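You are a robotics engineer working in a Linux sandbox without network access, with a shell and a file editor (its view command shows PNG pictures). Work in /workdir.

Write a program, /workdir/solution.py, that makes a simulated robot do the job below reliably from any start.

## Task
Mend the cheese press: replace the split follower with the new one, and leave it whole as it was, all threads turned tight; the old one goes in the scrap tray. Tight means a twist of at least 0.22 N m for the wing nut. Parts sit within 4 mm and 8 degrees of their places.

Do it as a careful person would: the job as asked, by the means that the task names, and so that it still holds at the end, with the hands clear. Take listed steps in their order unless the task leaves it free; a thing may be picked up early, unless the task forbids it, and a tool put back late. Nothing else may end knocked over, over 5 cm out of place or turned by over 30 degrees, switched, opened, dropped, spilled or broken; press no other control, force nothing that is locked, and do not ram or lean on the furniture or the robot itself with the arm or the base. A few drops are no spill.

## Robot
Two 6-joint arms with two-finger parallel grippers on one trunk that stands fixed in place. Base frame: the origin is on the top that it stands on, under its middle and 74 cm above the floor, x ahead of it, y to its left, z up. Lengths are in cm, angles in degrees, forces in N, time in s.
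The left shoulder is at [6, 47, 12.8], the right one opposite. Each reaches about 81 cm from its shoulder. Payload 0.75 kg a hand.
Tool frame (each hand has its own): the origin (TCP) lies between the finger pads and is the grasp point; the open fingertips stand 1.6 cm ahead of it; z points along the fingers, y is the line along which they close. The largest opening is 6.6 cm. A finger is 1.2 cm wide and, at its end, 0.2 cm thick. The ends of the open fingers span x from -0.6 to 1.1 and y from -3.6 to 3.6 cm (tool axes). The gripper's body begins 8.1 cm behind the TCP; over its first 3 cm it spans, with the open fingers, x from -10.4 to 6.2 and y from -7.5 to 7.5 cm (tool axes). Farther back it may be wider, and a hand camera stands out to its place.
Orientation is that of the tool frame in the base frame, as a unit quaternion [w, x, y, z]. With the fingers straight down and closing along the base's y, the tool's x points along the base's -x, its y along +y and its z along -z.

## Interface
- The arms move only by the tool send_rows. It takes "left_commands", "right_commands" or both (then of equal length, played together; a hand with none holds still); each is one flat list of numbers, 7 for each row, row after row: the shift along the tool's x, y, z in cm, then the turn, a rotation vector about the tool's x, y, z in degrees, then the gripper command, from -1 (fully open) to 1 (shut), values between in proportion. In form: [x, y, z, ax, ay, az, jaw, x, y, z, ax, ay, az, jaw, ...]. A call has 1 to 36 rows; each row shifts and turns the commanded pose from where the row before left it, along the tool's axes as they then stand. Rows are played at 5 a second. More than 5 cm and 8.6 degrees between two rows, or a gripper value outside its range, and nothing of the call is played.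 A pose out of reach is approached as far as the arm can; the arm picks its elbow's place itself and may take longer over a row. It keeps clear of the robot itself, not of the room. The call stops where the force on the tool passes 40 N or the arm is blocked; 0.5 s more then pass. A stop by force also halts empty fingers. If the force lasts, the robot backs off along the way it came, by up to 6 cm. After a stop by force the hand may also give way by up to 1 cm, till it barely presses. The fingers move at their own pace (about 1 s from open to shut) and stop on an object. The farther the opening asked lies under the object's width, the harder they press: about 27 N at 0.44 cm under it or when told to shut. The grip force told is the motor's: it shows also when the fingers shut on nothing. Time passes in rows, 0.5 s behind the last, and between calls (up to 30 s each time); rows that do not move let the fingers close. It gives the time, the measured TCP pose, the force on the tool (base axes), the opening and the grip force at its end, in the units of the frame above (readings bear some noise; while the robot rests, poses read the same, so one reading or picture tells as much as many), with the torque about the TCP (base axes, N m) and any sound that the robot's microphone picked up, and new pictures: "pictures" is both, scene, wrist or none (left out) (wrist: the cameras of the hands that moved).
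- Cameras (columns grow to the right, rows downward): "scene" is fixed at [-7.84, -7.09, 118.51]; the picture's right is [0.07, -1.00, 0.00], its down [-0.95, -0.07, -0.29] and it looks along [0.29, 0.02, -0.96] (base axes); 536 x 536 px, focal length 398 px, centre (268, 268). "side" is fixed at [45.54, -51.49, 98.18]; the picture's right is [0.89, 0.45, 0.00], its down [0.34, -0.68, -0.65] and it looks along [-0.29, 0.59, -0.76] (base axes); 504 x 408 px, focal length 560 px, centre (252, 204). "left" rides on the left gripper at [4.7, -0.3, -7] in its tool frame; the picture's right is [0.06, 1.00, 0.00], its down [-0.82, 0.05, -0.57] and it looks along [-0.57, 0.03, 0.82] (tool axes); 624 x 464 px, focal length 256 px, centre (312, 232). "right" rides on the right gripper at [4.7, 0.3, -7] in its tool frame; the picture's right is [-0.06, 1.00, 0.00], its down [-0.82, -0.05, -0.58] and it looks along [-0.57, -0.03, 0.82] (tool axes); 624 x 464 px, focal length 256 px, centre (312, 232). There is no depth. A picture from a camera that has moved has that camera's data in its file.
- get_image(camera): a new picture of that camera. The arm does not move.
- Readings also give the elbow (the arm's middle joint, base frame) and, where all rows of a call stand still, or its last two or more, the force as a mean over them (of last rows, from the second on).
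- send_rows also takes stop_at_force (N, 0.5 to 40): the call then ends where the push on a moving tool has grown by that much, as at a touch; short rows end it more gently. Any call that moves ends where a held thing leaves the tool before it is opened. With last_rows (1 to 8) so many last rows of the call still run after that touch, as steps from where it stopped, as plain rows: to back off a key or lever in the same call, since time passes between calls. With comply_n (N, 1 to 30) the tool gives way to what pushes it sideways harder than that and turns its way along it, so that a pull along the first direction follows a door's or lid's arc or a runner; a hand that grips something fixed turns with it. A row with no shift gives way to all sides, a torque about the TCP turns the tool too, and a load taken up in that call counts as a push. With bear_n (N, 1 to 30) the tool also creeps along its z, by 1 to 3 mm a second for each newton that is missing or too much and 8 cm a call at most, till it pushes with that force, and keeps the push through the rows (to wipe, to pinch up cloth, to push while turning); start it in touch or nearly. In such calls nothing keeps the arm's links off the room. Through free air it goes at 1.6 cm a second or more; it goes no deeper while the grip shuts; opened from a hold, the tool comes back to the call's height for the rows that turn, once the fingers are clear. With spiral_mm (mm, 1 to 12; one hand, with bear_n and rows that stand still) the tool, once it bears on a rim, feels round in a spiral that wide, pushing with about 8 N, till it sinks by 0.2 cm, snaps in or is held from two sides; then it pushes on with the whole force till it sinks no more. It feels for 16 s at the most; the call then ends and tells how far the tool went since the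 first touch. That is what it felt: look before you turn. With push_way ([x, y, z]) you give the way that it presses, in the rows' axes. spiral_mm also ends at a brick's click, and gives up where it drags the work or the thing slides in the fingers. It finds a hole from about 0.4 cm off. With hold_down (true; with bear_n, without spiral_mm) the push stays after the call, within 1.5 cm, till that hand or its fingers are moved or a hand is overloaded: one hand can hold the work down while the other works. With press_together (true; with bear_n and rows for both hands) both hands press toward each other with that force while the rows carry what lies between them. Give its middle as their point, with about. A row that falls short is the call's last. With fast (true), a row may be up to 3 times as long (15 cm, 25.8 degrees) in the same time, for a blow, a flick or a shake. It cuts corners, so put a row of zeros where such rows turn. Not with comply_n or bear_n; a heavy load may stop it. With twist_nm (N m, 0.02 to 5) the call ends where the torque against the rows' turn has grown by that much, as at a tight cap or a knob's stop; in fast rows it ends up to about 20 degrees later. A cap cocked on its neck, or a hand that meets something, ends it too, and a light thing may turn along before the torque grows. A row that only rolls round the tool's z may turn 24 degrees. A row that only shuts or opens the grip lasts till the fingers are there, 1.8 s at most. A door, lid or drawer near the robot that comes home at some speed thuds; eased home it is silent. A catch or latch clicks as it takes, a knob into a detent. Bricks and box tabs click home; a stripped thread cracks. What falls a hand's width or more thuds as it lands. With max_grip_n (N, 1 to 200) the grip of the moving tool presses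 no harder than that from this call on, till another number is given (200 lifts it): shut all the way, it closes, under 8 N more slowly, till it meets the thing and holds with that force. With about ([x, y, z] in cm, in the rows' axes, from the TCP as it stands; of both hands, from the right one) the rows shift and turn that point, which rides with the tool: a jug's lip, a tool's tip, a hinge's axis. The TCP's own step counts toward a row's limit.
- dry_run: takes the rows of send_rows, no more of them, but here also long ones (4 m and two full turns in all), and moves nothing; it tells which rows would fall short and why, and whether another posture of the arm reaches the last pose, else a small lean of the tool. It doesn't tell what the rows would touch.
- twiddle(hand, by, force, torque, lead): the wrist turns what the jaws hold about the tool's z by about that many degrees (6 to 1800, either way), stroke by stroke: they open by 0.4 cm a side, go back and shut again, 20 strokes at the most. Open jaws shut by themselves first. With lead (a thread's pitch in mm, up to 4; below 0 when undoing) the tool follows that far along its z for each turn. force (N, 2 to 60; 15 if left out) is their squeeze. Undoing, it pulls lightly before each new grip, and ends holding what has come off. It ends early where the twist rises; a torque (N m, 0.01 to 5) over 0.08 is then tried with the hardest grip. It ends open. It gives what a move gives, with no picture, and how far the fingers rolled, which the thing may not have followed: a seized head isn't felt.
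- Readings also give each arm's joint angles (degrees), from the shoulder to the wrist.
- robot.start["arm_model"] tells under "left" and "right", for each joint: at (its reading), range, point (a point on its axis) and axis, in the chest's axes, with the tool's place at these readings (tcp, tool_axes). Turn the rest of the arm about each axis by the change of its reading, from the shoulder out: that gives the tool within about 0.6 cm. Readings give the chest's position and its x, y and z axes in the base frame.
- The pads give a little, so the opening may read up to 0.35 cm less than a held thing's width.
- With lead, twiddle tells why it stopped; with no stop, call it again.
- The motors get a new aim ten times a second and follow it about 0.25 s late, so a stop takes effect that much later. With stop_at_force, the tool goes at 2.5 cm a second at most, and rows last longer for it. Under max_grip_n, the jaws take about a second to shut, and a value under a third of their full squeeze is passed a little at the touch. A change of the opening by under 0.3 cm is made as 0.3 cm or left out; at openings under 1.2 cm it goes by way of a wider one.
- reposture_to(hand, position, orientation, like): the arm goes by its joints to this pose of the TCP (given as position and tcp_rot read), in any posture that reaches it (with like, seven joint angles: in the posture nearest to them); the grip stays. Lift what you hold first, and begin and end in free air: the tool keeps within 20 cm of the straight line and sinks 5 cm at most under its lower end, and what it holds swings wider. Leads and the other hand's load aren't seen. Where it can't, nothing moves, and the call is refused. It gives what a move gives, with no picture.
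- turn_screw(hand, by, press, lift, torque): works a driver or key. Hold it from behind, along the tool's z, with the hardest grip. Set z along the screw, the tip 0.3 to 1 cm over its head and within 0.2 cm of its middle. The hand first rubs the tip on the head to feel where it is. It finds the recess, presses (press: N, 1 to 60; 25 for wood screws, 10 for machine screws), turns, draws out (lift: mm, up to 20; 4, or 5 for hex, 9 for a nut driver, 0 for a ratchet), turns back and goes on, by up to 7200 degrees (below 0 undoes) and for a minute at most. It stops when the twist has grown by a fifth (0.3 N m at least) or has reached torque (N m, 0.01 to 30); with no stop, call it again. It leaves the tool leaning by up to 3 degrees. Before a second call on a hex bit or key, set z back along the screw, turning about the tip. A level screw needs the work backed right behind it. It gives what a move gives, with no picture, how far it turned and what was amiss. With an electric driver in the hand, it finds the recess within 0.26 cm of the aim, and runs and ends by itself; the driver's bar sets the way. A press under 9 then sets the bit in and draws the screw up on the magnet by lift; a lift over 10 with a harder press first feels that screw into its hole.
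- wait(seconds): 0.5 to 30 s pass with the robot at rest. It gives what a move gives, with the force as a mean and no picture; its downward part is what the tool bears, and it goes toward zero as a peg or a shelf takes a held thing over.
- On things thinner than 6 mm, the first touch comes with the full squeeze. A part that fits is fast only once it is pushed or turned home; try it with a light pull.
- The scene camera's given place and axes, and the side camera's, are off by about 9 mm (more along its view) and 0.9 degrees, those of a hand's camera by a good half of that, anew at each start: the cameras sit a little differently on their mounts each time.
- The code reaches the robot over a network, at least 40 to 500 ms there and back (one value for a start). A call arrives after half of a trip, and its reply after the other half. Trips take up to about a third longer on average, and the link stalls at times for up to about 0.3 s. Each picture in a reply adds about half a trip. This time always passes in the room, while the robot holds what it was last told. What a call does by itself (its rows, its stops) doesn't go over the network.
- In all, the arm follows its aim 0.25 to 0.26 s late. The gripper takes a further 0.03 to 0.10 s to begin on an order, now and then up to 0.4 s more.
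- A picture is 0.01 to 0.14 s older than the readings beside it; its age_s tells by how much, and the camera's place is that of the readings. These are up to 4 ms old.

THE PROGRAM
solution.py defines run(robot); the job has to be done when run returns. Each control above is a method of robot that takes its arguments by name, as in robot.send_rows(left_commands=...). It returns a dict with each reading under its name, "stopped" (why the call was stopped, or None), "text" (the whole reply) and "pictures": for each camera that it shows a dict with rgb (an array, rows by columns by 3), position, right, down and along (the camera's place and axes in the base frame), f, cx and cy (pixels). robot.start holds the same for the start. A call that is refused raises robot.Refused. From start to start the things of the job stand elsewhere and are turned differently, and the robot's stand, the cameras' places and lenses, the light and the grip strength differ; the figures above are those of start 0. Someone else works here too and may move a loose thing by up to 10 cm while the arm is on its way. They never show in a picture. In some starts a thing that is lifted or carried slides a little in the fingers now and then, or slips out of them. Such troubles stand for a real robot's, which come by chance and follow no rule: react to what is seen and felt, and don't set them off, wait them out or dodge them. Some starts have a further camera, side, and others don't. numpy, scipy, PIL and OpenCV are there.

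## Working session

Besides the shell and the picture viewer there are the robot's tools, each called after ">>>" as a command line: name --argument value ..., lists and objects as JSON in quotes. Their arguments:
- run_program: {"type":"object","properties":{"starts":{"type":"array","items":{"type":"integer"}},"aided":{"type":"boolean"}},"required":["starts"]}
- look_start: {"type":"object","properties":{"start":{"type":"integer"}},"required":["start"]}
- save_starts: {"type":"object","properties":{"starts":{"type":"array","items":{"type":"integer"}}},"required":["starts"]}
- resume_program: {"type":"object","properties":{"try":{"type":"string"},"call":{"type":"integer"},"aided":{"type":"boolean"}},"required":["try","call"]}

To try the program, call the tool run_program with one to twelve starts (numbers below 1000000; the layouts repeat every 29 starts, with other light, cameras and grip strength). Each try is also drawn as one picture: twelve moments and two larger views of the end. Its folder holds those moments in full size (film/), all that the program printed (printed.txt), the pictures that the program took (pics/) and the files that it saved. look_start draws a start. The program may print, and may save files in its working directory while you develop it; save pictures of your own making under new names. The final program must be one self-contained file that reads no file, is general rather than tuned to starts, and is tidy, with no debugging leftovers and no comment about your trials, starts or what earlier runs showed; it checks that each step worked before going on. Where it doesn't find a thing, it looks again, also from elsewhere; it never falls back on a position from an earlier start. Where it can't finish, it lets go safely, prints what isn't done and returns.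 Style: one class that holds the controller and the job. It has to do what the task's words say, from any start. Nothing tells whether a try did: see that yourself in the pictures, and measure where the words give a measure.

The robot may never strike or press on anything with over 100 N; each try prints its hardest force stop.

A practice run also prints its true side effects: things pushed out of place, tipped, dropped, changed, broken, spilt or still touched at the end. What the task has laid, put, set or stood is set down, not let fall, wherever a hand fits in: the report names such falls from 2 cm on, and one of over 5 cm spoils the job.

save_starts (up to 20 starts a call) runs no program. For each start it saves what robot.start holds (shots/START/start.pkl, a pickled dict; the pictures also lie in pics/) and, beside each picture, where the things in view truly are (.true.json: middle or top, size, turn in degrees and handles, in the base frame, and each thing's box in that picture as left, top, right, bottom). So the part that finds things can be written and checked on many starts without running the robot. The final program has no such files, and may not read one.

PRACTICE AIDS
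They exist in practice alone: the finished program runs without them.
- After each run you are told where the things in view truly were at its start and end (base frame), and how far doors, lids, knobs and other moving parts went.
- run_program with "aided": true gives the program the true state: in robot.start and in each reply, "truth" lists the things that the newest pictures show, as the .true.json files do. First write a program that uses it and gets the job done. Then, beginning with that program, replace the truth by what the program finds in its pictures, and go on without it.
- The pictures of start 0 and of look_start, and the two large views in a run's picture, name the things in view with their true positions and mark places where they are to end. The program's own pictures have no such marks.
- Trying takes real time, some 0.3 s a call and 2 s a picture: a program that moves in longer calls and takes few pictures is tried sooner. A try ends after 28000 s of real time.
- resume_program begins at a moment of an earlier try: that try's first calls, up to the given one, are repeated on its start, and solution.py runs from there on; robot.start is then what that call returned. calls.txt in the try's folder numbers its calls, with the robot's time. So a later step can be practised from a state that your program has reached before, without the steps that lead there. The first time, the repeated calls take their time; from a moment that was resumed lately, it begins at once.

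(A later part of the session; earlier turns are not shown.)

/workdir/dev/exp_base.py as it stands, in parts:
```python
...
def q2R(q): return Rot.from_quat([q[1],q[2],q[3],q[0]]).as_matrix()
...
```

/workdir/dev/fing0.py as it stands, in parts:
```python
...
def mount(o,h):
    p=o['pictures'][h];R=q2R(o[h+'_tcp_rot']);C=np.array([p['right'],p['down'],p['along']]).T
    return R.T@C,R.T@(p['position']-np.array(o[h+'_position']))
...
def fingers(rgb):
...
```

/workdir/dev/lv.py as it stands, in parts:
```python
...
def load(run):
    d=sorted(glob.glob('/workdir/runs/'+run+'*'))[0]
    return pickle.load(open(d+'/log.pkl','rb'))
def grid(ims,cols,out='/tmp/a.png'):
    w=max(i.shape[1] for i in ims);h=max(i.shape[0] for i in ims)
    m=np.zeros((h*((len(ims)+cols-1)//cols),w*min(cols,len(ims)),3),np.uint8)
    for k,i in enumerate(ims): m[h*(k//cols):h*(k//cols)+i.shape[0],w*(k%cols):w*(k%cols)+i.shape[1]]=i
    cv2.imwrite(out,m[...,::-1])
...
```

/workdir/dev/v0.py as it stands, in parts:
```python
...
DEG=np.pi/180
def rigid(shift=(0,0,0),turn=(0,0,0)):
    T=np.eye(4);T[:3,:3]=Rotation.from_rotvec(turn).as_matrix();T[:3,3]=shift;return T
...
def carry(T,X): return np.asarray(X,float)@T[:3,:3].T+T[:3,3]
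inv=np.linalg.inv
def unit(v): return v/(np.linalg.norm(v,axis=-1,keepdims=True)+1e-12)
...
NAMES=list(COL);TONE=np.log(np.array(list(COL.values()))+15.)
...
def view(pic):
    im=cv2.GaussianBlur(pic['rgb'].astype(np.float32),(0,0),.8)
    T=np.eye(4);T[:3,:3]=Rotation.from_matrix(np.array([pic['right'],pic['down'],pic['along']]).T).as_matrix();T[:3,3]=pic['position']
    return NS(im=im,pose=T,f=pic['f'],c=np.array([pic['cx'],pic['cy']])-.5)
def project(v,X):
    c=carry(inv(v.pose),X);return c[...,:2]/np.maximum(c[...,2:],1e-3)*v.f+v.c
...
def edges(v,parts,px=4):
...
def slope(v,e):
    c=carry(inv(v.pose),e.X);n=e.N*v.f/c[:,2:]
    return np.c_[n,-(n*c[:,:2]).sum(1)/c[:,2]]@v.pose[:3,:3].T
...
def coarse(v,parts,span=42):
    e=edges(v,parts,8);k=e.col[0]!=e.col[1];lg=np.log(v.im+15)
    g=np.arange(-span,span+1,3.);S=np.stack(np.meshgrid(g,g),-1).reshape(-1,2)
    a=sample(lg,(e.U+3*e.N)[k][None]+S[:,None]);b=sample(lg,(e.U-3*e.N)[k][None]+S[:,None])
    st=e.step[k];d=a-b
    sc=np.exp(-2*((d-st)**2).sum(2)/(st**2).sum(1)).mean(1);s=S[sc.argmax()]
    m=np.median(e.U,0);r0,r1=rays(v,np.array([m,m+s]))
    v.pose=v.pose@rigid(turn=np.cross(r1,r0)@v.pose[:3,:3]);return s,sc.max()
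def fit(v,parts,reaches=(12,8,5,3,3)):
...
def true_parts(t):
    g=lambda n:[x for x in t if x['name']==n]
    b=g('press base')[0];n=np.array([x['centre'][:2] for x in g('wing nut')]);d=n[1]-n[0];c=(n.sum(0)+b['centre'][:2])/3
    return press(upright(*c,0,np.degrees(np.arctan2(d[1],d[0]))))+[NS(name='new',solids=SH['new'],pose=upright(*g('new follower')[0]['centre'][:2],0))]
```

View /tmp/a.png

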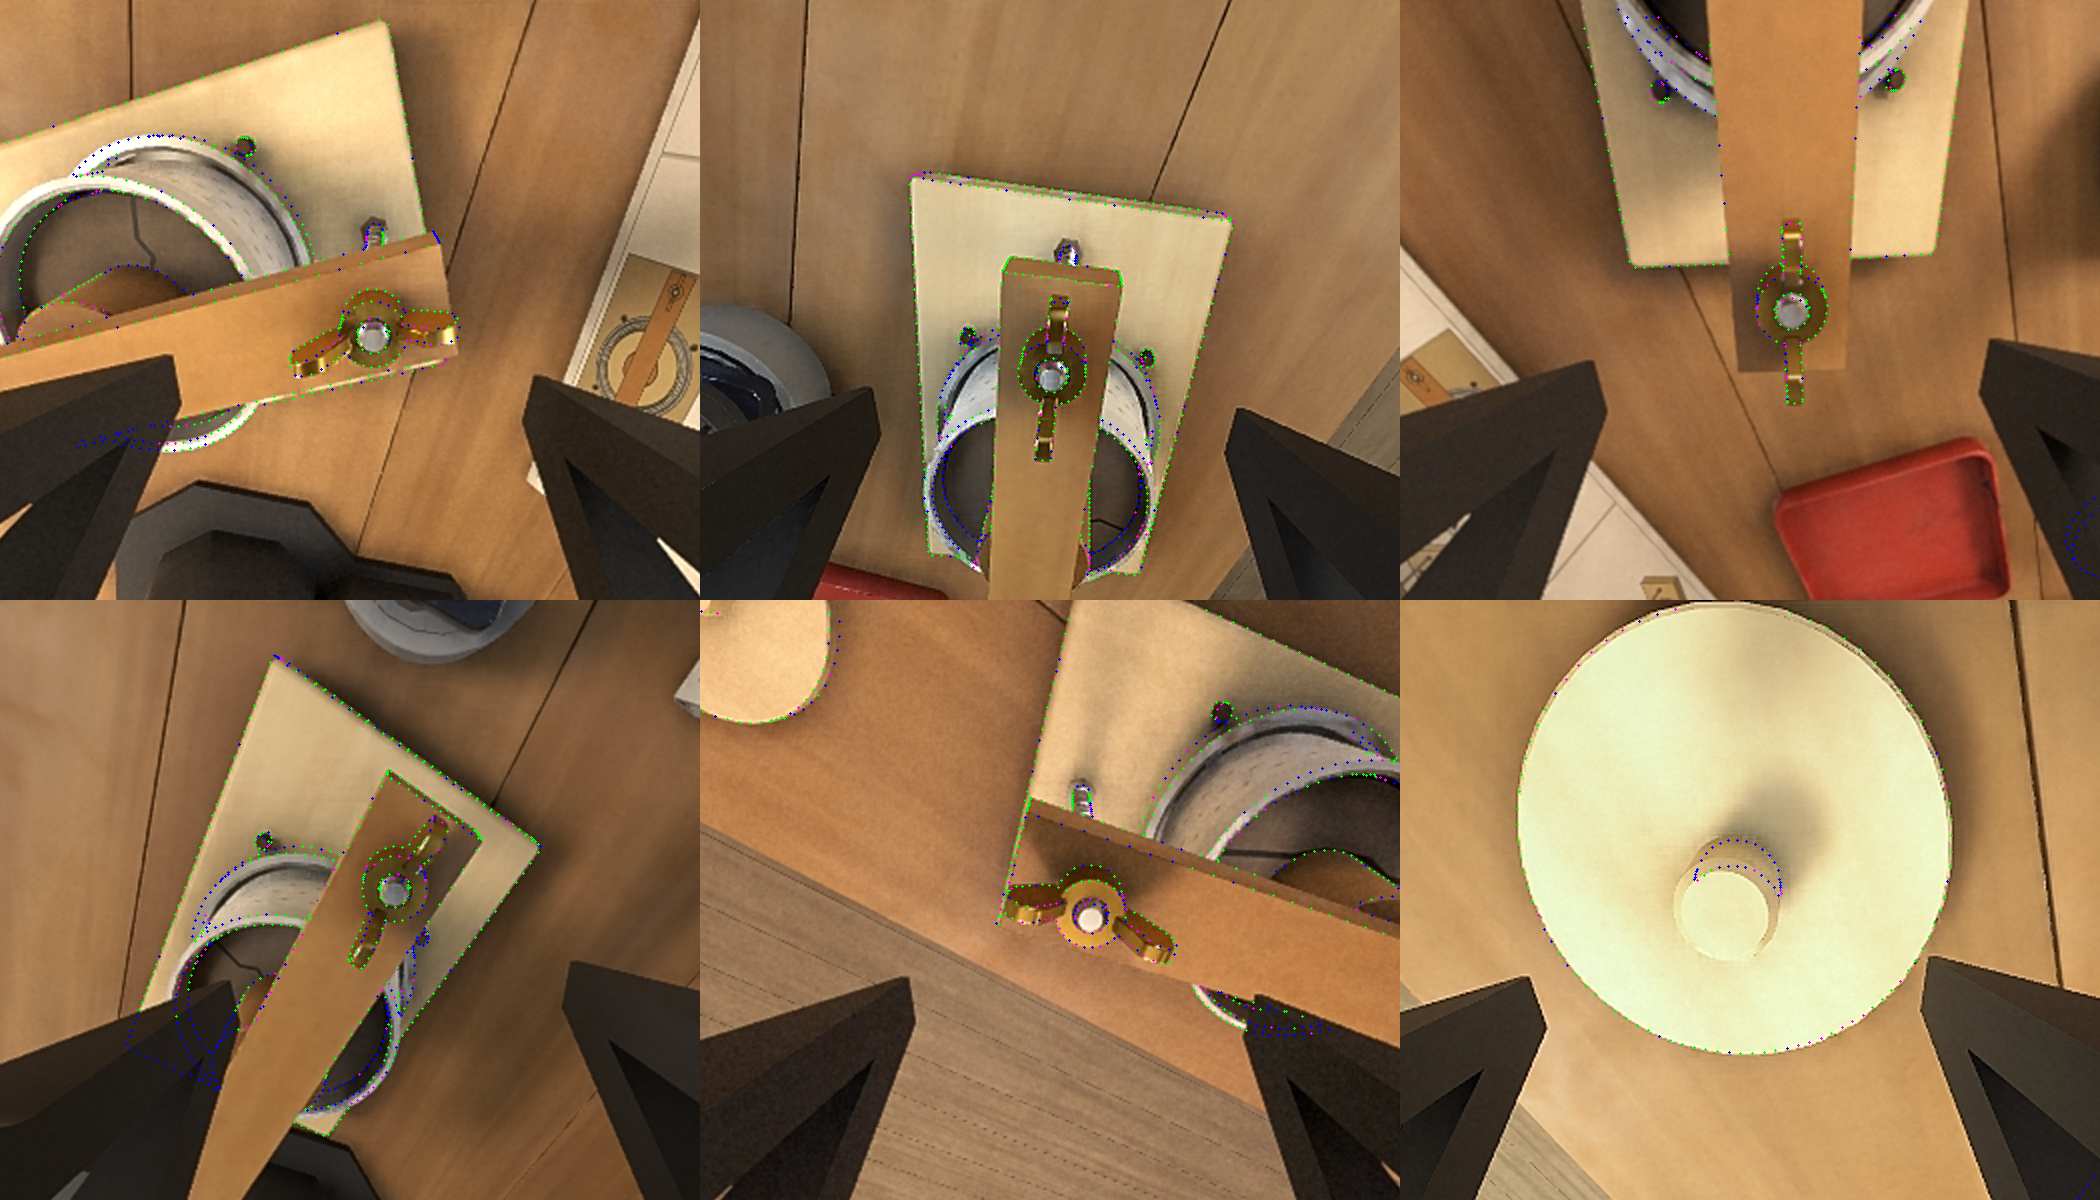

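```bash
cd /workdir/dev; cat > t1.py <<'EOF'
from v0 import *
from lv import *
from exp_base import q2R
from collections import defaultdict
np.set_printoptions(precision=2,suppress=True,linewidth=170)
out=pickle.load(open('/tmp/fit0.pkl','rb'))
C=defaultdict(list);K=defaultdict(list)
for r,i,h,o,T0,T,e,good,cols in out:
    if good<.4: continue
    parts=true_parts(o['truth']);v=NS(pose=T,f=255.8,c=np.array([311.5,231.5]));G=slope(v,e)
    tab=np.median(np.log(cols[e.col==0]+15),0)
    for k in range(len(G)):
        p=parts[e.part[k]];s=p.solids[e.kind[k]//1000];x=carry(inv(p.pose),e.X[k]);g=G[k]@p.pose[:3,:3]
        if s.planes is None: n=unit(x[:2]-s.at);tag=''
        elif p.name=='nut': continue
        else:
            ex=abs(np.array(s.edges[0][0][:2]));j=np.argmax(abs(x[:2])/ex);n=np.eye(2)[j]*np.sign(x[j]);tag='xy'[j]
        j=e.kind[k]//1000
        if p.name=='base' and j>0: j=1 if j<5 else 5
        C[(p.name,int(j),int(e.kind[k]%1000),tag)].append((g[:2]@n,g[2],e.res[k],e.w[k]>0, g[:2]@unit(s.at) if s.planes is None else 0))
        for a in(0,1): K[(NAMES[e.col[a,k]],bool(e.top[a,k]))].append(np.log(cols[a,k]+15)-tab)
for k in sorted(C):
    a=np.array(C[k]);m=a[:,3]>0
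    if m.sum()<60: continue
    b=a[m];w=1/(1+b[:,2]**2);A=b[:,[0,1,4]];x=np.linalg.solve(A.T@(A*w[:,None])+100*np.eye(3),A.T@(w*b[:,2]))
    print(k,len(a),'hit %.2f'%m.mean(),'mad %.2f'%np.median(abs(b[:,2])),x,'->%.2f'%np.median(abs(b[:,2]-A@x)))
for k in sorted(K):
    a=np.array(K[k]);print(k,np.exp(np.median(a,0)+TONE[0]).round()-15,'sd',np.std([a[:,1],a[:,0]-a[:,1],a[:,1]-a[:,2]],1))
EOF
python3 t1.py
cat > t2.py <<'EOF'
from v0 import *
from lv import *
from exp_base import q2R
from fing0 import fingers,mount
np.set_printoptions(precision=2,suppress=True,linewidth=170)
out=pickle.load(open('/tmp/fit0.pkl','rb'))
def axes(m,q):
    T=np.eye(4);A=[]
    for j in (0,1,3,4,5,6):
        a=np.array(m['axis'][j]);p=np.array(m['point'][j])+[0,0,12.8]
        A.append((T[:3,:3]@a,carry(T,p)))
        T=T@rigid(p)@rigid(turn=a*(q[j]-m['at'][j])*DEG)@rigid(-p)
    return A
for r in (0,2,5,10,18,21):
    s=pickle.load(open(f'../shots/{r}/start.pkl','rb'));O=[o for o in out if o[0]==r and o[7]>.38];h=O[0][2];O=[o for o in O if o[2]==h]
    F=fingers(s['pictures'][h]['rgb']);Rm,tm=mount(s,h)
    ry=np.concatenate([(F-[311.5,231.5])/255.8,np.ones((2,4,1))],2)@Rm.T;ry/=ry[...,2:]
    z=6.59/(ry[1,:2,1]-ry[0,:2,1]);X=(ry[0,:2]+ry[1,:2])/2*z[:,None];cam=np.array([.42,0,1.62])-X.mean(0)
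    A=[];y=[]
    for _,i,_,o,T0,T,e,good,_ in O:
        R=q2R(o[h+'_tcp_rot']);p=np.array(o[h+'_position']);Rt=T[:3,:3]@Rm.T;pt=T[:3,3]-Rt@cam
        d=np.r_[pt-p,Rotation.from_matrix(Rt@R.T).as_rotvec()/DEG]
        J=[np.r_[np.cross(a,p-c)*DEG,a] for a,c in axes(s['arm_model'][h],o[h+'_joint angles'])]
        J+=[np.r_[R[:,k],0,0,0] for k in range(3)]+[np.r_[np.cross(R[:,k],-R@cam)*DEG,R[:,k]] for k in range(3)]+[np.eye(6)[k] for k in (0,1,2)]
        A.append(np.array(J).T);y.append(d)
    W=np.tile(1/np.array([.05]*3+[.25]*3),len(A));A=np.vstack(A);y=np.concatenate(y)
    pr=np.array([1,1,1,2,2,2,.5,.5,.1,.5,.5,.5,.1,.1,.1]);x=np.linalg.solve((A.T*W**2)@A+np.diag(1/pr**2),A.T@(W**2*y))
    print(r,h,'cam',cam,'len',X[0]-X[1],'dq',x[:6],'mount',x[6:12],x[12:])
    for o,a,b in zip(O,y.reshape(-1,6),(y-A@x).reshape(-1,6)): print('  ',o[1],np.array(o[3][h+'_joint angles'])[[0,1,3,5,6]].round().astype(int),a,b)
EOF
python3 t2.py
```

```text
('bar', 0, 3, 'x') 159 hit 0.58 mad 0.25 [0. 0. 0.] ->0.28
('bar', 0, 3, 'y') 188 hit 0.62 mad 0.20 [-0.01  0.    0.  ] ->0.19
('bar', 0, 4, 'x') 177 hit 0.85 mad 0.14 [0.   0.04 0.  ] ->0.15
('bar', 0, 4, 'y') 1195 hit 0.52 mad 0.41 [-0.    0.03  0.  ] ->0.30
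('bar', 0, 22, 'x') 222 hit 0.69 mad 0.33 [ 0.   -0.02  0.  ] ->0.33
('bar', 0, 22, 'y') 2222 hit 0.62 mad 0.30 [-0.    0.02  0.  ] ->0.26
('base', 0, 3, 'x') 110 hit 0.55 mad 1.08 [-0.09  0.    0.  ] ->0.34
('base', 0, 4, 'x') 526 hit 0.63 mad 0.14 [-0.    0.02  0.  ] ->0.13
('base', 0, 4, 'y') 177 hit 0.73 mad 0.26 [-0.02  0.    0.  ] ->0.23
('base', 0, 34, 'x') 1781 hit 0.72 mad 0.35 [-0.   -0.08  0.  ] ->0.32
('base', 0, 34, 'y') 2612 hit 0.81 mad 0.31 [ 0.01 -0.14  0.  ] ->0.21
('base', 1, 0, '') 325 hit 0.78 mad 0.45 [ 0.01  0.12 -0.04] ->0.29
('base', 1, 1, '') 707 hit 0.75 mad 0.66 [-0.   -0.08 -0.03] ->0.53
('base', 1, 3, '') 306 hit 0.79 mad 0.46 [ 0.02  0.   -0.05] ->0.24
('base', 5, 0, '') 160 hit 0.38 mad 1.45 [-0.02 -0.07 -0.02] ->1.34
('base', 5, 1, '') 721 hit 0.65 mad 0.73 [-0.   -0.03  0.  ] ->0.69
('base', 5, 3, '') 1205 hit 0.60 mad 0.61 [0. 0. 0.] ->0.58
('block', 0, 0, '') 374 hit 0.54 mad 0.26 [0.   0.08 0.  ] ->0.22
('block', 0, 1, '') 779 hit 0.62 mad 0.51 [ 0.02 -0.04  0.  ] ->0.35
('block', 0, 3, '') 706 hit 0.76 mad 0.31 [0.01 0.   0.  ] ->0.20
('mould', 0, 1, '') 1866 hit 0.65 mad 0.40 [0.01 0.04 0.  ] ->0.27
('mould', 0, 2, '') 2579 hit 0.63 mad 0.58 [-0.   -0.02  0.  ] ->0.53
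('mould', 0, 3, '') 317 hit 0.60 mad 0.39 [ 0.02 -0.    0.  ] ->0.23
('mould', 1, 1, '') 427 hit 0.40 mad 0.28 [-0.01  0.04  0.  ] ->0.26
('new', 0, 0, '') 663 hit 0.37 mad 0.76 [-0.01  0.11  0.  ] ->0.44
('new', 0, 1, '') 1691 hit 0.67 mad 0.22 [ 0.01 -0.02  0.  ] ->0.23
('new', 1, 0, '') 175 hit 0.59 mad 0.27 [ 0.03 -0.02  0.  ] ->0.23
('nut', 0, 0, '') 588 hit 0.77 mad 0.37 [-0.01  0.03  0.  ] ->0.20
('nut', 0, 1, '') 1294 hit 0.59 mad 0.31 [-0.    0.01  0.  ] ->0.31
('nut', 0, 2, '') 488 hit 0.68 mad 0.50 [-0.03 -0.04  0.  ] ->0.35
('nut', 0, 3, '') 470 hit 0.62 mad 0.48 [-0.  0.  0.] ->0.43
('old', 0, 1, '') 1937 hit 0.53 mad 0.56 [ 0.04 -0.06  0.  ] ->0.40
('pan', 0, 0, '') 643 hit 0.44 mad 0.45 [0.04 0.06 0.  ] ->0.37
('pan', 0, 1, '') 1384 hit 0.43 mad 0.30 [ 0.01 -0.    0.  ] ->0.28
('pan', 0, 2, '') 189 hit 0.54 mad 0.48 [-0.02  0.08  0.  ] ->0.45
('pan', 1, 1, '') 137 hit 0.58 mad 0.71 [-0.03  0.02  0.  ] ->0.62
('brass', False) [152.  89.  31.] sd [0.28 0.11 0.24]
('brass', True) [177. 129.  55.] sd [0.39 0.1  0.21]
('dark', False) [64. 50. 35.] sd [0.37 0.06 0.06]
('dark', True) [100.  80.  60.] sd [0.35 0.06 0.07]
('pale', False) [211. 161. 101.] sd [0.44 0.07 0.1 ]
('pale', True) [293. 247. 175.] sd [0.47 0.06 0.08]
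('peg', False) [107.  75.  49.] sd [0.39 0.09 0.11]
('peg', True) [123.  89.  62.] sd [0.26 0.06 0.09]
('steel', False) [223. 194. 149.] sd [0.36 0.07 0.13]
('steel', True) [228. 209. 179.] sd [0.34 0.06 0.09]
('table', True) [199. 139.  84.] sd [0.32 0.07 0.1 ]
('white', False) [110.  92.  73.] sd [0.48 0.07 0.09]
('white', True) [284. 262. 230.] sd [0.37 0.06 0.06]
('wood', False) [228. 158.  89.] sd [0.3  0.07 0.11]
('wood', True) [237. 165.  94.] sd [0.31 0.06 0.1 ]
0 left cam [ 4.8   0.1  -7.06] len [ 1.05 -0.01 -0.01] dq [ 0.25 -0.29 -0.27 -0.82  0.12 -1.77] mount [-0.07 -0.02 -0.02 -0.26  0.32  0.11] [ 0.04 -0.18  0.02]
   1 [ 80 -16  95 102   0] [ 0.25 -0.13  0.25  0.16 -0.81 -1.82] [ 0.05 -0.01 -0.05  0.09  0.22  0.15]
   2 [ 80 -18 112  87 -71] [ 0.19 -0.16  0.19 -0.45 -1.12 -2.23] [-0.    0.01 -0.1  -0.08  0.17 -0.07]
   3 [ 80 -18 106  93  17] [ 0.25 -0.15  0.24  0.25 -0.81 -2.11] [ 0.04  0.   -0.05  0.14  0.15 -0.03]
   4 [  97  -10   98   91 -160] [ 0.16 -0.15  0.33 -1.16 -0.57 -2.13] [-0.03  0.01  0.02 -0.24 -0.01 -0.02]
   5 [ 98  -9  98  91 -70] [ 0.23 -0.14  0.56 -1.04 -0.79 -2.24] [ 0.06  0.05  0.24 -0.3   0.34 -0.14]
   6 [98 -9 98 91 20] [ 0.14 -0.29  0.27 -0.08 -0.88 -2.15] [-0.06 -0.07 -0.05  0.11  0.07 -0.05]
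   7 [ 58 -20 108  92 -89] [ 0.16 -0.1   0.28  0.25 -1.44 -1.87] [ 0.   -0.01 -0.01  0.26 -0.09  0.23]
   8 [ 57 -20 109  92  -1] [ 0.2  -0.11  0.16  0.75 -1.01 -2.13] [ 0.   -0.01 -0.12  0.28 -0.03 -0.03]
   9 [ 57 -21 109  92  90] [ 0.16 -0.07  0.41  0.46 -0.81 -2.16] [-0.05 -0.02  0.12  0.35 -0.29 -0.07]
2 left cam [ 5.23  0.06 -6.65] len [ 1.08 -0.   -0.05] dq [-0.83  0.12 -0.18  0.86  1.76 -2.03] mount [ 0.02  0.01 -0.    0.01 -0.16  0.12] [ 0.11 -0.03  0.  ]
   3 [ 73  17  56 108   0] [ 0.34  0.64  0.07  1.13  1.36 -1.31] [ 0.07  0.05  0.06 -0.1   0.1   0.24]
   4 [73 16 71 94 -4] [ 0.19  0.52  0.12  1.22  1.24 -1.28] [-0.08 -0.06  0.09  0.02 -0.1   0.06]
   5 [73 16 65 99 85] [ 0.23  0.56 -0.08  1.34  1.19 -1.82] [-0.04 -0.03 -0.11 -0.05  0.03 -0.37]
   6 [ 72  -5  92  92 -89] [ 0.11  0.52 -0.06  1.35  1.5  -1.33] [-0.02 -0.01 -0.1   0.04  0.03  0.03]
   7 [71 -5 93 91 -1] [ 0.15  0.58  0.11  1.13  1.44 -1.36] [ 0.03  0.05  0.07 -0.05  0.13 -0.02]
   8 [71 -5 94 91 90] [ 0.17  0.51  0.03  1.6   1.28 -1.31] [ 0.06 -0.01 -0.01  0.23  0.09  0.03]
5 right cam [ 5.23  0.55 -7.87] len [ 1.04 -0.19  0.47] dq [-0.46 -0.06  1.29  0.99 -1.19 -3.12] mount [-1.03 -0.43  0.23  0.48  0.14 -0.17] [ 0.05 -0.17 -0.23]
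   2 [ 72   1  78 102   1] [ 0.87  0.66 -1.12 -0.11  0.65  3.08] [ 0.05 -0.06 -0.02 -0.05  0.09  0.04]
   3 [70  1 90 88 -1] [ 0.79  0.7  -1.2   0.01  0.43  3.01] [ 0.02  0.09 -0.1   0.04 -0.08  0.21]
   4 [70  1 86 93 87] [ 0.87 -0.84 -1.22 -0.41  1.42  2.8 ] [ 0.05  0.09 -0.11 -0.32  0.15 -0.07]
   5 [ 70  22  56 102  90] [ 0.86 -1.   -1.09  0.02  1.23  3.01] [-0.04 -0.11  0.    0.14  0.02 -0.01]
   6 [ 70  22  57 101   0] [ 0.88  0.59 -0.96  0.31  0.4   2.74] [-0.03 -0.1   0.13  0.32 -0.11 -0.27]
   7 [ 70  22  57 100 -90] [-0.74  0.69 -1.11  0.62  0.69  3.1 ] [-0.06  0.   -0.02 -0.07  0.05  0.09]
   8 [ 70 -18 107  91  89] [ 0.71 -0.89 -1.03  0.12  1.24  2.69] [-0.    0.05  0.09  0.23  0.   -0.15]
   9 [ 70 -18 107  92   0] [ 0.74  0.65 -1.16 -0.1   0.62  2.96] [ 0.02  0.02 -0.03 -0.12  0.05  0.11]
   10 [ 70 -18 107  92 -90] [-0.86  0.63 -1.12  0.9   0.62  2.96] [ 0.01 -0.02  0.    0.21 -0.05  0.11]
10 right cam [-441.21    1.57 1050.86] len [  790.71     2.07 -1869.54] dq [  -48.71    19.07 -1356.15   -14.5   1315.55   -59.37] mount [889.18  -1.3  -87.69  -2.45  24.94   6.23] [-24.52  51.78  82.35]
   2 [102 -17  96 101   1] [  65.75 -411.12 1071.13   -1.23    0.38    0.53] [-24.16  64.18  15.84   1.87   6.41  28.71]
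   4 [100 -17 105  93 -72] [ 457.88  -30.69 1053.47   -0.84    0.65    0.67] [ 25.51 -15.69  -8.62 -18.52  35.06  -8.08]
   5 [ 95   0  86  93 159] [-171.86  397.92 1063.83   -0.84    1.47    0.71] [  2.37 -15.54  -1.03 -47.21   5.95  -5.15]
   6 [95  1 86 92 70] [-388.54 -175.01 1066.9    -1.48    0.74    0.33] [ -9.61 -28.7    9.25 -15.9  -10.02  -3.56]
   7 [ 95   1  87  92 -20] [ 194.1  -387.91 1064.22   -0.74    0.08    0.39] [  0.07 -38.76   4.09   0.25  20.79  -1.09]
   8 [109 -35 119  96  89] [-398.08 -136.38 1068.92   -1.63    0.87    0.72] [ -7.2   11.55   6.9  -20.37 -16.53  -4.48]
   9 [110 -35 120  96   1] [ 157.43 -388.39 1070.04   -1.27    0.15    0.42] [ 1.52 10.22  4.56 -2.11 12.11 -4.85]
   10 [110 -36 120  96 -90] [ 423.44  181.43 1052.46   -0.73    0.59    0.71] [  5.38  25.69 -10.39 -32.19  30.42   0.02]
18 left cam [ 5.23 -0.45 -7.21] len [ 1.05 -0.01 -0.02] dq [ 0.59  0.25 -0.33 -2.95  0.61  0.89] mount [ 0.01 -0.02  0.   -0.04 -0.27 -0.05] [ 0.06 -0.22 -0.  ]
   2 [ 60  -7  86 101   1] [ 0.64  0.22  0.1   1.66 -2.44  1.01] [ 0.02  0.07  0.04 -0.03 -0.01  0.1 ]
   3 [ 59  -6  99  87 -17] [ 0.61  0.16  0.02  1.74 -2.28  0.18] [-0.01  0.   -0.03  0.01  0.06 -0.03]
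   4 [59 -6 94 93 72] [ 0.68  0.14  0.04  2.33 -2.48  0.61] [ 0.03 -0.04 -0.02  0.23  0.02  0.14]
   5 [ 63  12  72  96 -89] [ 0.49  0.11  0.01  1.62 -2.08  0.73] [-0.04 -0.01  0.   -0.04  0.06  0.06]
   6 [63 12 72 96 -1] [ 0.59  0.11  0.07  1.5  -2.35  0.72] [ 0.03  0.02  0.06 -0.1   0.17  0.05]
   7 [63 12 72 96 90] [ 0.61  0.07  0.02  2.01 -2.42  0.69] [ 0.02 -0.04  0.01  0.04  0.17  0.02]
   8 [ 51 -24 111  93 -90] [ 0.59  0.29 -0.03  2.19 -1.93  0.46] [-0.02 -0.03 -0.11  0.12 -0.16 -0.02]
   9 [ 51 -24 112  93  -1] [ 0.69  0.3   0.05  2.15 -2.04  0.46] [ 0.04 -0.   -0.04  0.07  0.12 -0.03]
   10 [ 51 -25 112  93  90] [ 0.63  0.29  0.18  2.7  -2.48  0.22] [-0.04 -0.04  0.09  0.24 -0.33 -0.27]
21 left cam [ 5.42 -0.18 -6.94] len [ 1.05 -0.01 -0.04] dq [-0.67  0.03  0.21  0.09  2.67 -1.1 ] mount [ 0.05 -0.02  0.   -0.15 -0.36  0.08] [ 0.57 -0.    0.01]
   2 [ 89 -19  98 101   1] [ 0.97  0.93 -0.14  2.46 -0.02 -0.25] [ 0.16 -0.06 -0.06 -0.11  0.    0.25]
   3 [ 89 -19 112  87  62] [ 0.88  0.97 -0.03  3.04 -0.08 -0.95] [ 0.07 -0.04  0.05  0.14  0.14 -0.45]
   4 [ 88 -20 107  93 -27] [ 0.76  1.   -0.19  2.46  0.09 -0.22] [-0.03 -0.01 -0.11 -0.06 -0.12  0.3 ]
   5 [ 72 -10  97  92 -90] [ 0.5   1.02 -0.05  2.4   1.25 -0.33] [-0.08 -0.03  0.05 -0.08 -0.03  0.2 ]
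   7 [72 -8 97 91 90] [ 0.62  0.93 -0.05  2.77  0.65 -0.82] [ 0.04 -0.11  0.04 -0.23 -0.04 -0.32]
   8 [112 -25 112  93 -89] [ 1.26  0.85  0.01  3.   -0.39 -0.05] [0.1  0.01 0.1  0.27 0.2  0.45]
   9 [112 -25 112  93   0] [ 1.1   0.94 -0.22  2.5  -1.14 -0.86] [-0.05  0.09 -0.13  0.14 -0.14 -0.35]
   10 [111 -25 112  93  90] [ 1.08  0.98 -0.02  2.81 -1.5  -0.62] [-0.06  0.14  0.07  0.05 -0.14 -0.1 ]
```

```bash
cd /workdir/dev; cat > t3.py <<'EOF'
from v0 import *
from lv import *
from exp_base import q2R
from fing0 import mount
np.set_printoptions(precision=2,suppress=True,linewidth=170)
exec(open('t2.py').read().split('for r in')[0].split("rb'))\n")[1])
def Jac(m,o,h):
    p=np.array(o[h+'_position']);return np.array([np.r_[np.cross(a,p-c)*DEG,a] for a,c in axes(m,o[h+'_joint angles'])]).T
def lag(m,l,h):
    o=l[1];p=np.array(o[h+'_position']);R=q2R(o[h+'_tcp_rot']);J=Jac(m,o,h)
    return np.linalg.solve(J,np.r_[l[2][h][0]-p,Rotation.from_matrix(l[2][h][1]@R.T).as_rotvec()/DEG]), J[:3].T@o[h+'_wrist_force']/DEG/100+J[3:].T@o[h+'_ft_torque']
L=load('003');h='left';m=pickle.load(open('../shots/9/start.pkl','rb'))['arm_model'][h]
A=np.array([np.r_[lag(m,l,h)] for l in L[5:]])
print('lag lo/hi',np.percentile(A[:,:6],[4,96],axis=0),'\ntau',np.percentile(A[:,6:],[4,96],axis=0))
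for j in range(6): c=np.polyfit(A[:,6+j],A[:,j],1);print(j,c,np.std(A[:,j]-np.polyval(c,A[:,6+j])).round(3))
parts=true_parts(L[-1][1]['truth']);Rm,_=mount(L[0][1],h);cam=np.array([.42,0,1.62])-[-4.07,.155,8.195];B=[]
for i,l in enumerate(L[8:81]):
    o=l[1]
    if h not in o['pictures']: continue
    v=view(o['pictures'][h]);coarse(v,parts);e=fit(v,parts);T=v.pose
    R=q2R(o[h+'_tcp_rot']);p=np.array(o[h+'_position']);Rt=T[:3,:3]@Rm.T;pt=T[:3,3]-Rt@cam
    B.append(np.r_[p-[16.5,20.5,24],pt-p,Rotation.from_matrix(Rt@R.T).as_rotvec()/DEG])
B=np.array(B);print(B[::3],B.std(0))
for r in (0,2,5,10,18,21):
    L=pickle.load(open(f'../runs/006_start{r}/log.pkl','rb'));M=pickle.load(open(f'../shots/{r}/start.pkl','rb'))['arm_model']
    for h in ('left','right'):
        A=np.array([lag(M[h],l,h)[1] for l in L if h in l[1]['pictures']]);print(r,h,A.min(0),A.max(0))
EOF
python3 t3.py
```

```text
lag lo/hi [[-0.41 -0.42 -0.78  0.21 -0.19 -0.56]
 [ 0.09  0.62  0.26  0.39  0.39 -0.11]] 
tau [[-0.31 -0.41 -3.   -0.22 -2.01 -0.04]
 [ 0.37  1.28  3.11  0.25  1.81  0.04]]
0 [-0.53 -0.18] 0.132
1 [ 0.16 -0.05] 0.34
2 [-0.13 -0.26] 0.159
3 [0.04 0.28] 0.061
4 [-0.02  0.1 ] 0.168
5 [-1.77 -0.38] 0.132
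[[-0.09  0.37 -0.05 -0.35 -0.31  0.15 -1.08 -0.17  1.09]
 [ 0.72  0.23 -0.01 -0.33 -0.35  0.12 -1.07 -0.13  1.03]
 [ 0.15  0.   -0.03 -0.36 -0.35  0.17 -1.02 -0.13  0.95]
 [-0.72 -0.09 -0.1  -0.38 -0.35  0.12 -1.04 -0.17  1.01]
 [-0.12  0.16 -0.1  -0.35 -0.35  0.15 -1.06 -0.06  1.07]
 [-0.03  0.73 -0.15 -0.38 -0.33  0.17 -1.07 -0.11  0.96]
 [-0.02  0.37 -0.06 -0.35 -0.35  0.14 -1.07 -0.23  0.93]
 [ 0.   -0.58 -0.01 -0.37 -0.35  0.12 -1.04 -0.2   1.06]
 [ 0.03 -0.25 -0.08 -0.36 -0.34  0.15 -0.99 -0.19  1.01]
 [-0.04  0.03  0.45 -0.39 -0.34  0.14 -0.99 -0.23  0.99]
 [ 0.   -0.04 -0.04 -0.37 -0.36  0.1  -1.08 -0.21  1.  ]
 [ 0.   -0.08 -0.9  -0.35 -0.32  0.13 -1.09 -0.01  1.06]
 [-0.05  0.05 -0.38 -0.34 -0.34  0.09 -1.03 -0.02  1.04]] [0.27 0.3  0.28 0.01 0.01 0.03 0.04 0.07 0.04]
0 left [-0.18 -0.36 -2.91 -0.24 -2.15 -0.07] [0.47 0.86 3.57 0.33 2.02 0.05]
0 right [-0.28 -1.38 -3.39 -0.24 -2.07 -0.02] [0.32 2.05 4.88 0.12 3.72 0.06]
2 left [-0.1  -0.33 -4.51 -0.16 -3.26 -0.02] [0.17 2.88 4.22 0.13 2.81 0.  ]
2 right [-0.01 -1.49 -3.95 -0.14 -3.33 -0.05] [0.19 1.6  4.27 0.22 2.71 0.03]
5 left [-0.16 -0.75 -2.34 -0.22 -1.39 -0.03] [0.11 0.97 3.46 0.2  2.07 0.07]
5 right [-0.14 -2.18 -3.27 -0.1  -2.1  -0.06] [0.16 1.86 4.37 0.17 2.84 0.03]
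10 left [-0.39 -2.16 -1.89 -0.15 -0.04 -0.05] [0.06 1.06 3.64 0.01 1.97 0.02]
10 right [-0.26 -1.3  -2.74 -0.24 -1.79 -0.03] [0.2  1.07 3.02 0.11 1.77 0.03]
18 left [-0.31 -0.93 -2.94 -0.26 -2.03 -0.06] [0.19 1.06 3.96 0.14 2.41 0.03]
18 right [ 0.05 -1.76 -2.52 -0.   -1.17 -0.06] [0.28 1.06 3.87 0.18 3.15 0.05]
21 left [-0.31 -0.41 -2.89 -0.14 -1.48 -0.05] [0.33 1.57 3.24 0.16 2.09 0.02]
21 right [-0.17 -1.96 -1.93 -0.2  -0.26 -0.03] [ 0.09  1.36  4.21  0.2   2.28 -0.01]
```

```bash
cd /workdir/dev; cat > t4.py <<'EOF'
from v0 import *
from lv import *
ims=[]
for r in (2,17,27,9,1,4,12,26,10,25,0,11):
    s=pickle.load(open(f'../shots/{r}/start.pkl','rb'));p=s['pictures']['scene']
    if r==2: p=[l for l in pickle.load(open(f'../runs/006_start{r}/log.pkl','rb')) if l[0]=='scene'][0][1]['pictures']['scene']
    v=view(p);k=4
    x,y=np.meshgrid(55-np.arange(90*k)/k,55-np.arange(110*k)/k,indexing='ij')
    im=cv2.remap(p['rgb'],project(v,np.stack([x,y,0*x],-1)).astype(np.float32),None,cv2.INTER_LINEAR)
    for sy in(47,-47):
        for rr in (55,): cv2.circle(im,((55-sy)*k,49*k),rr*k,(0,255,0),1)
    cv2.putText(im,str(r),(3,15),0,.6,(0,255,0),2);ims.append(im)
grid(ims,4)
EOF
python3 t4.py
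```

```text
(no output)
```

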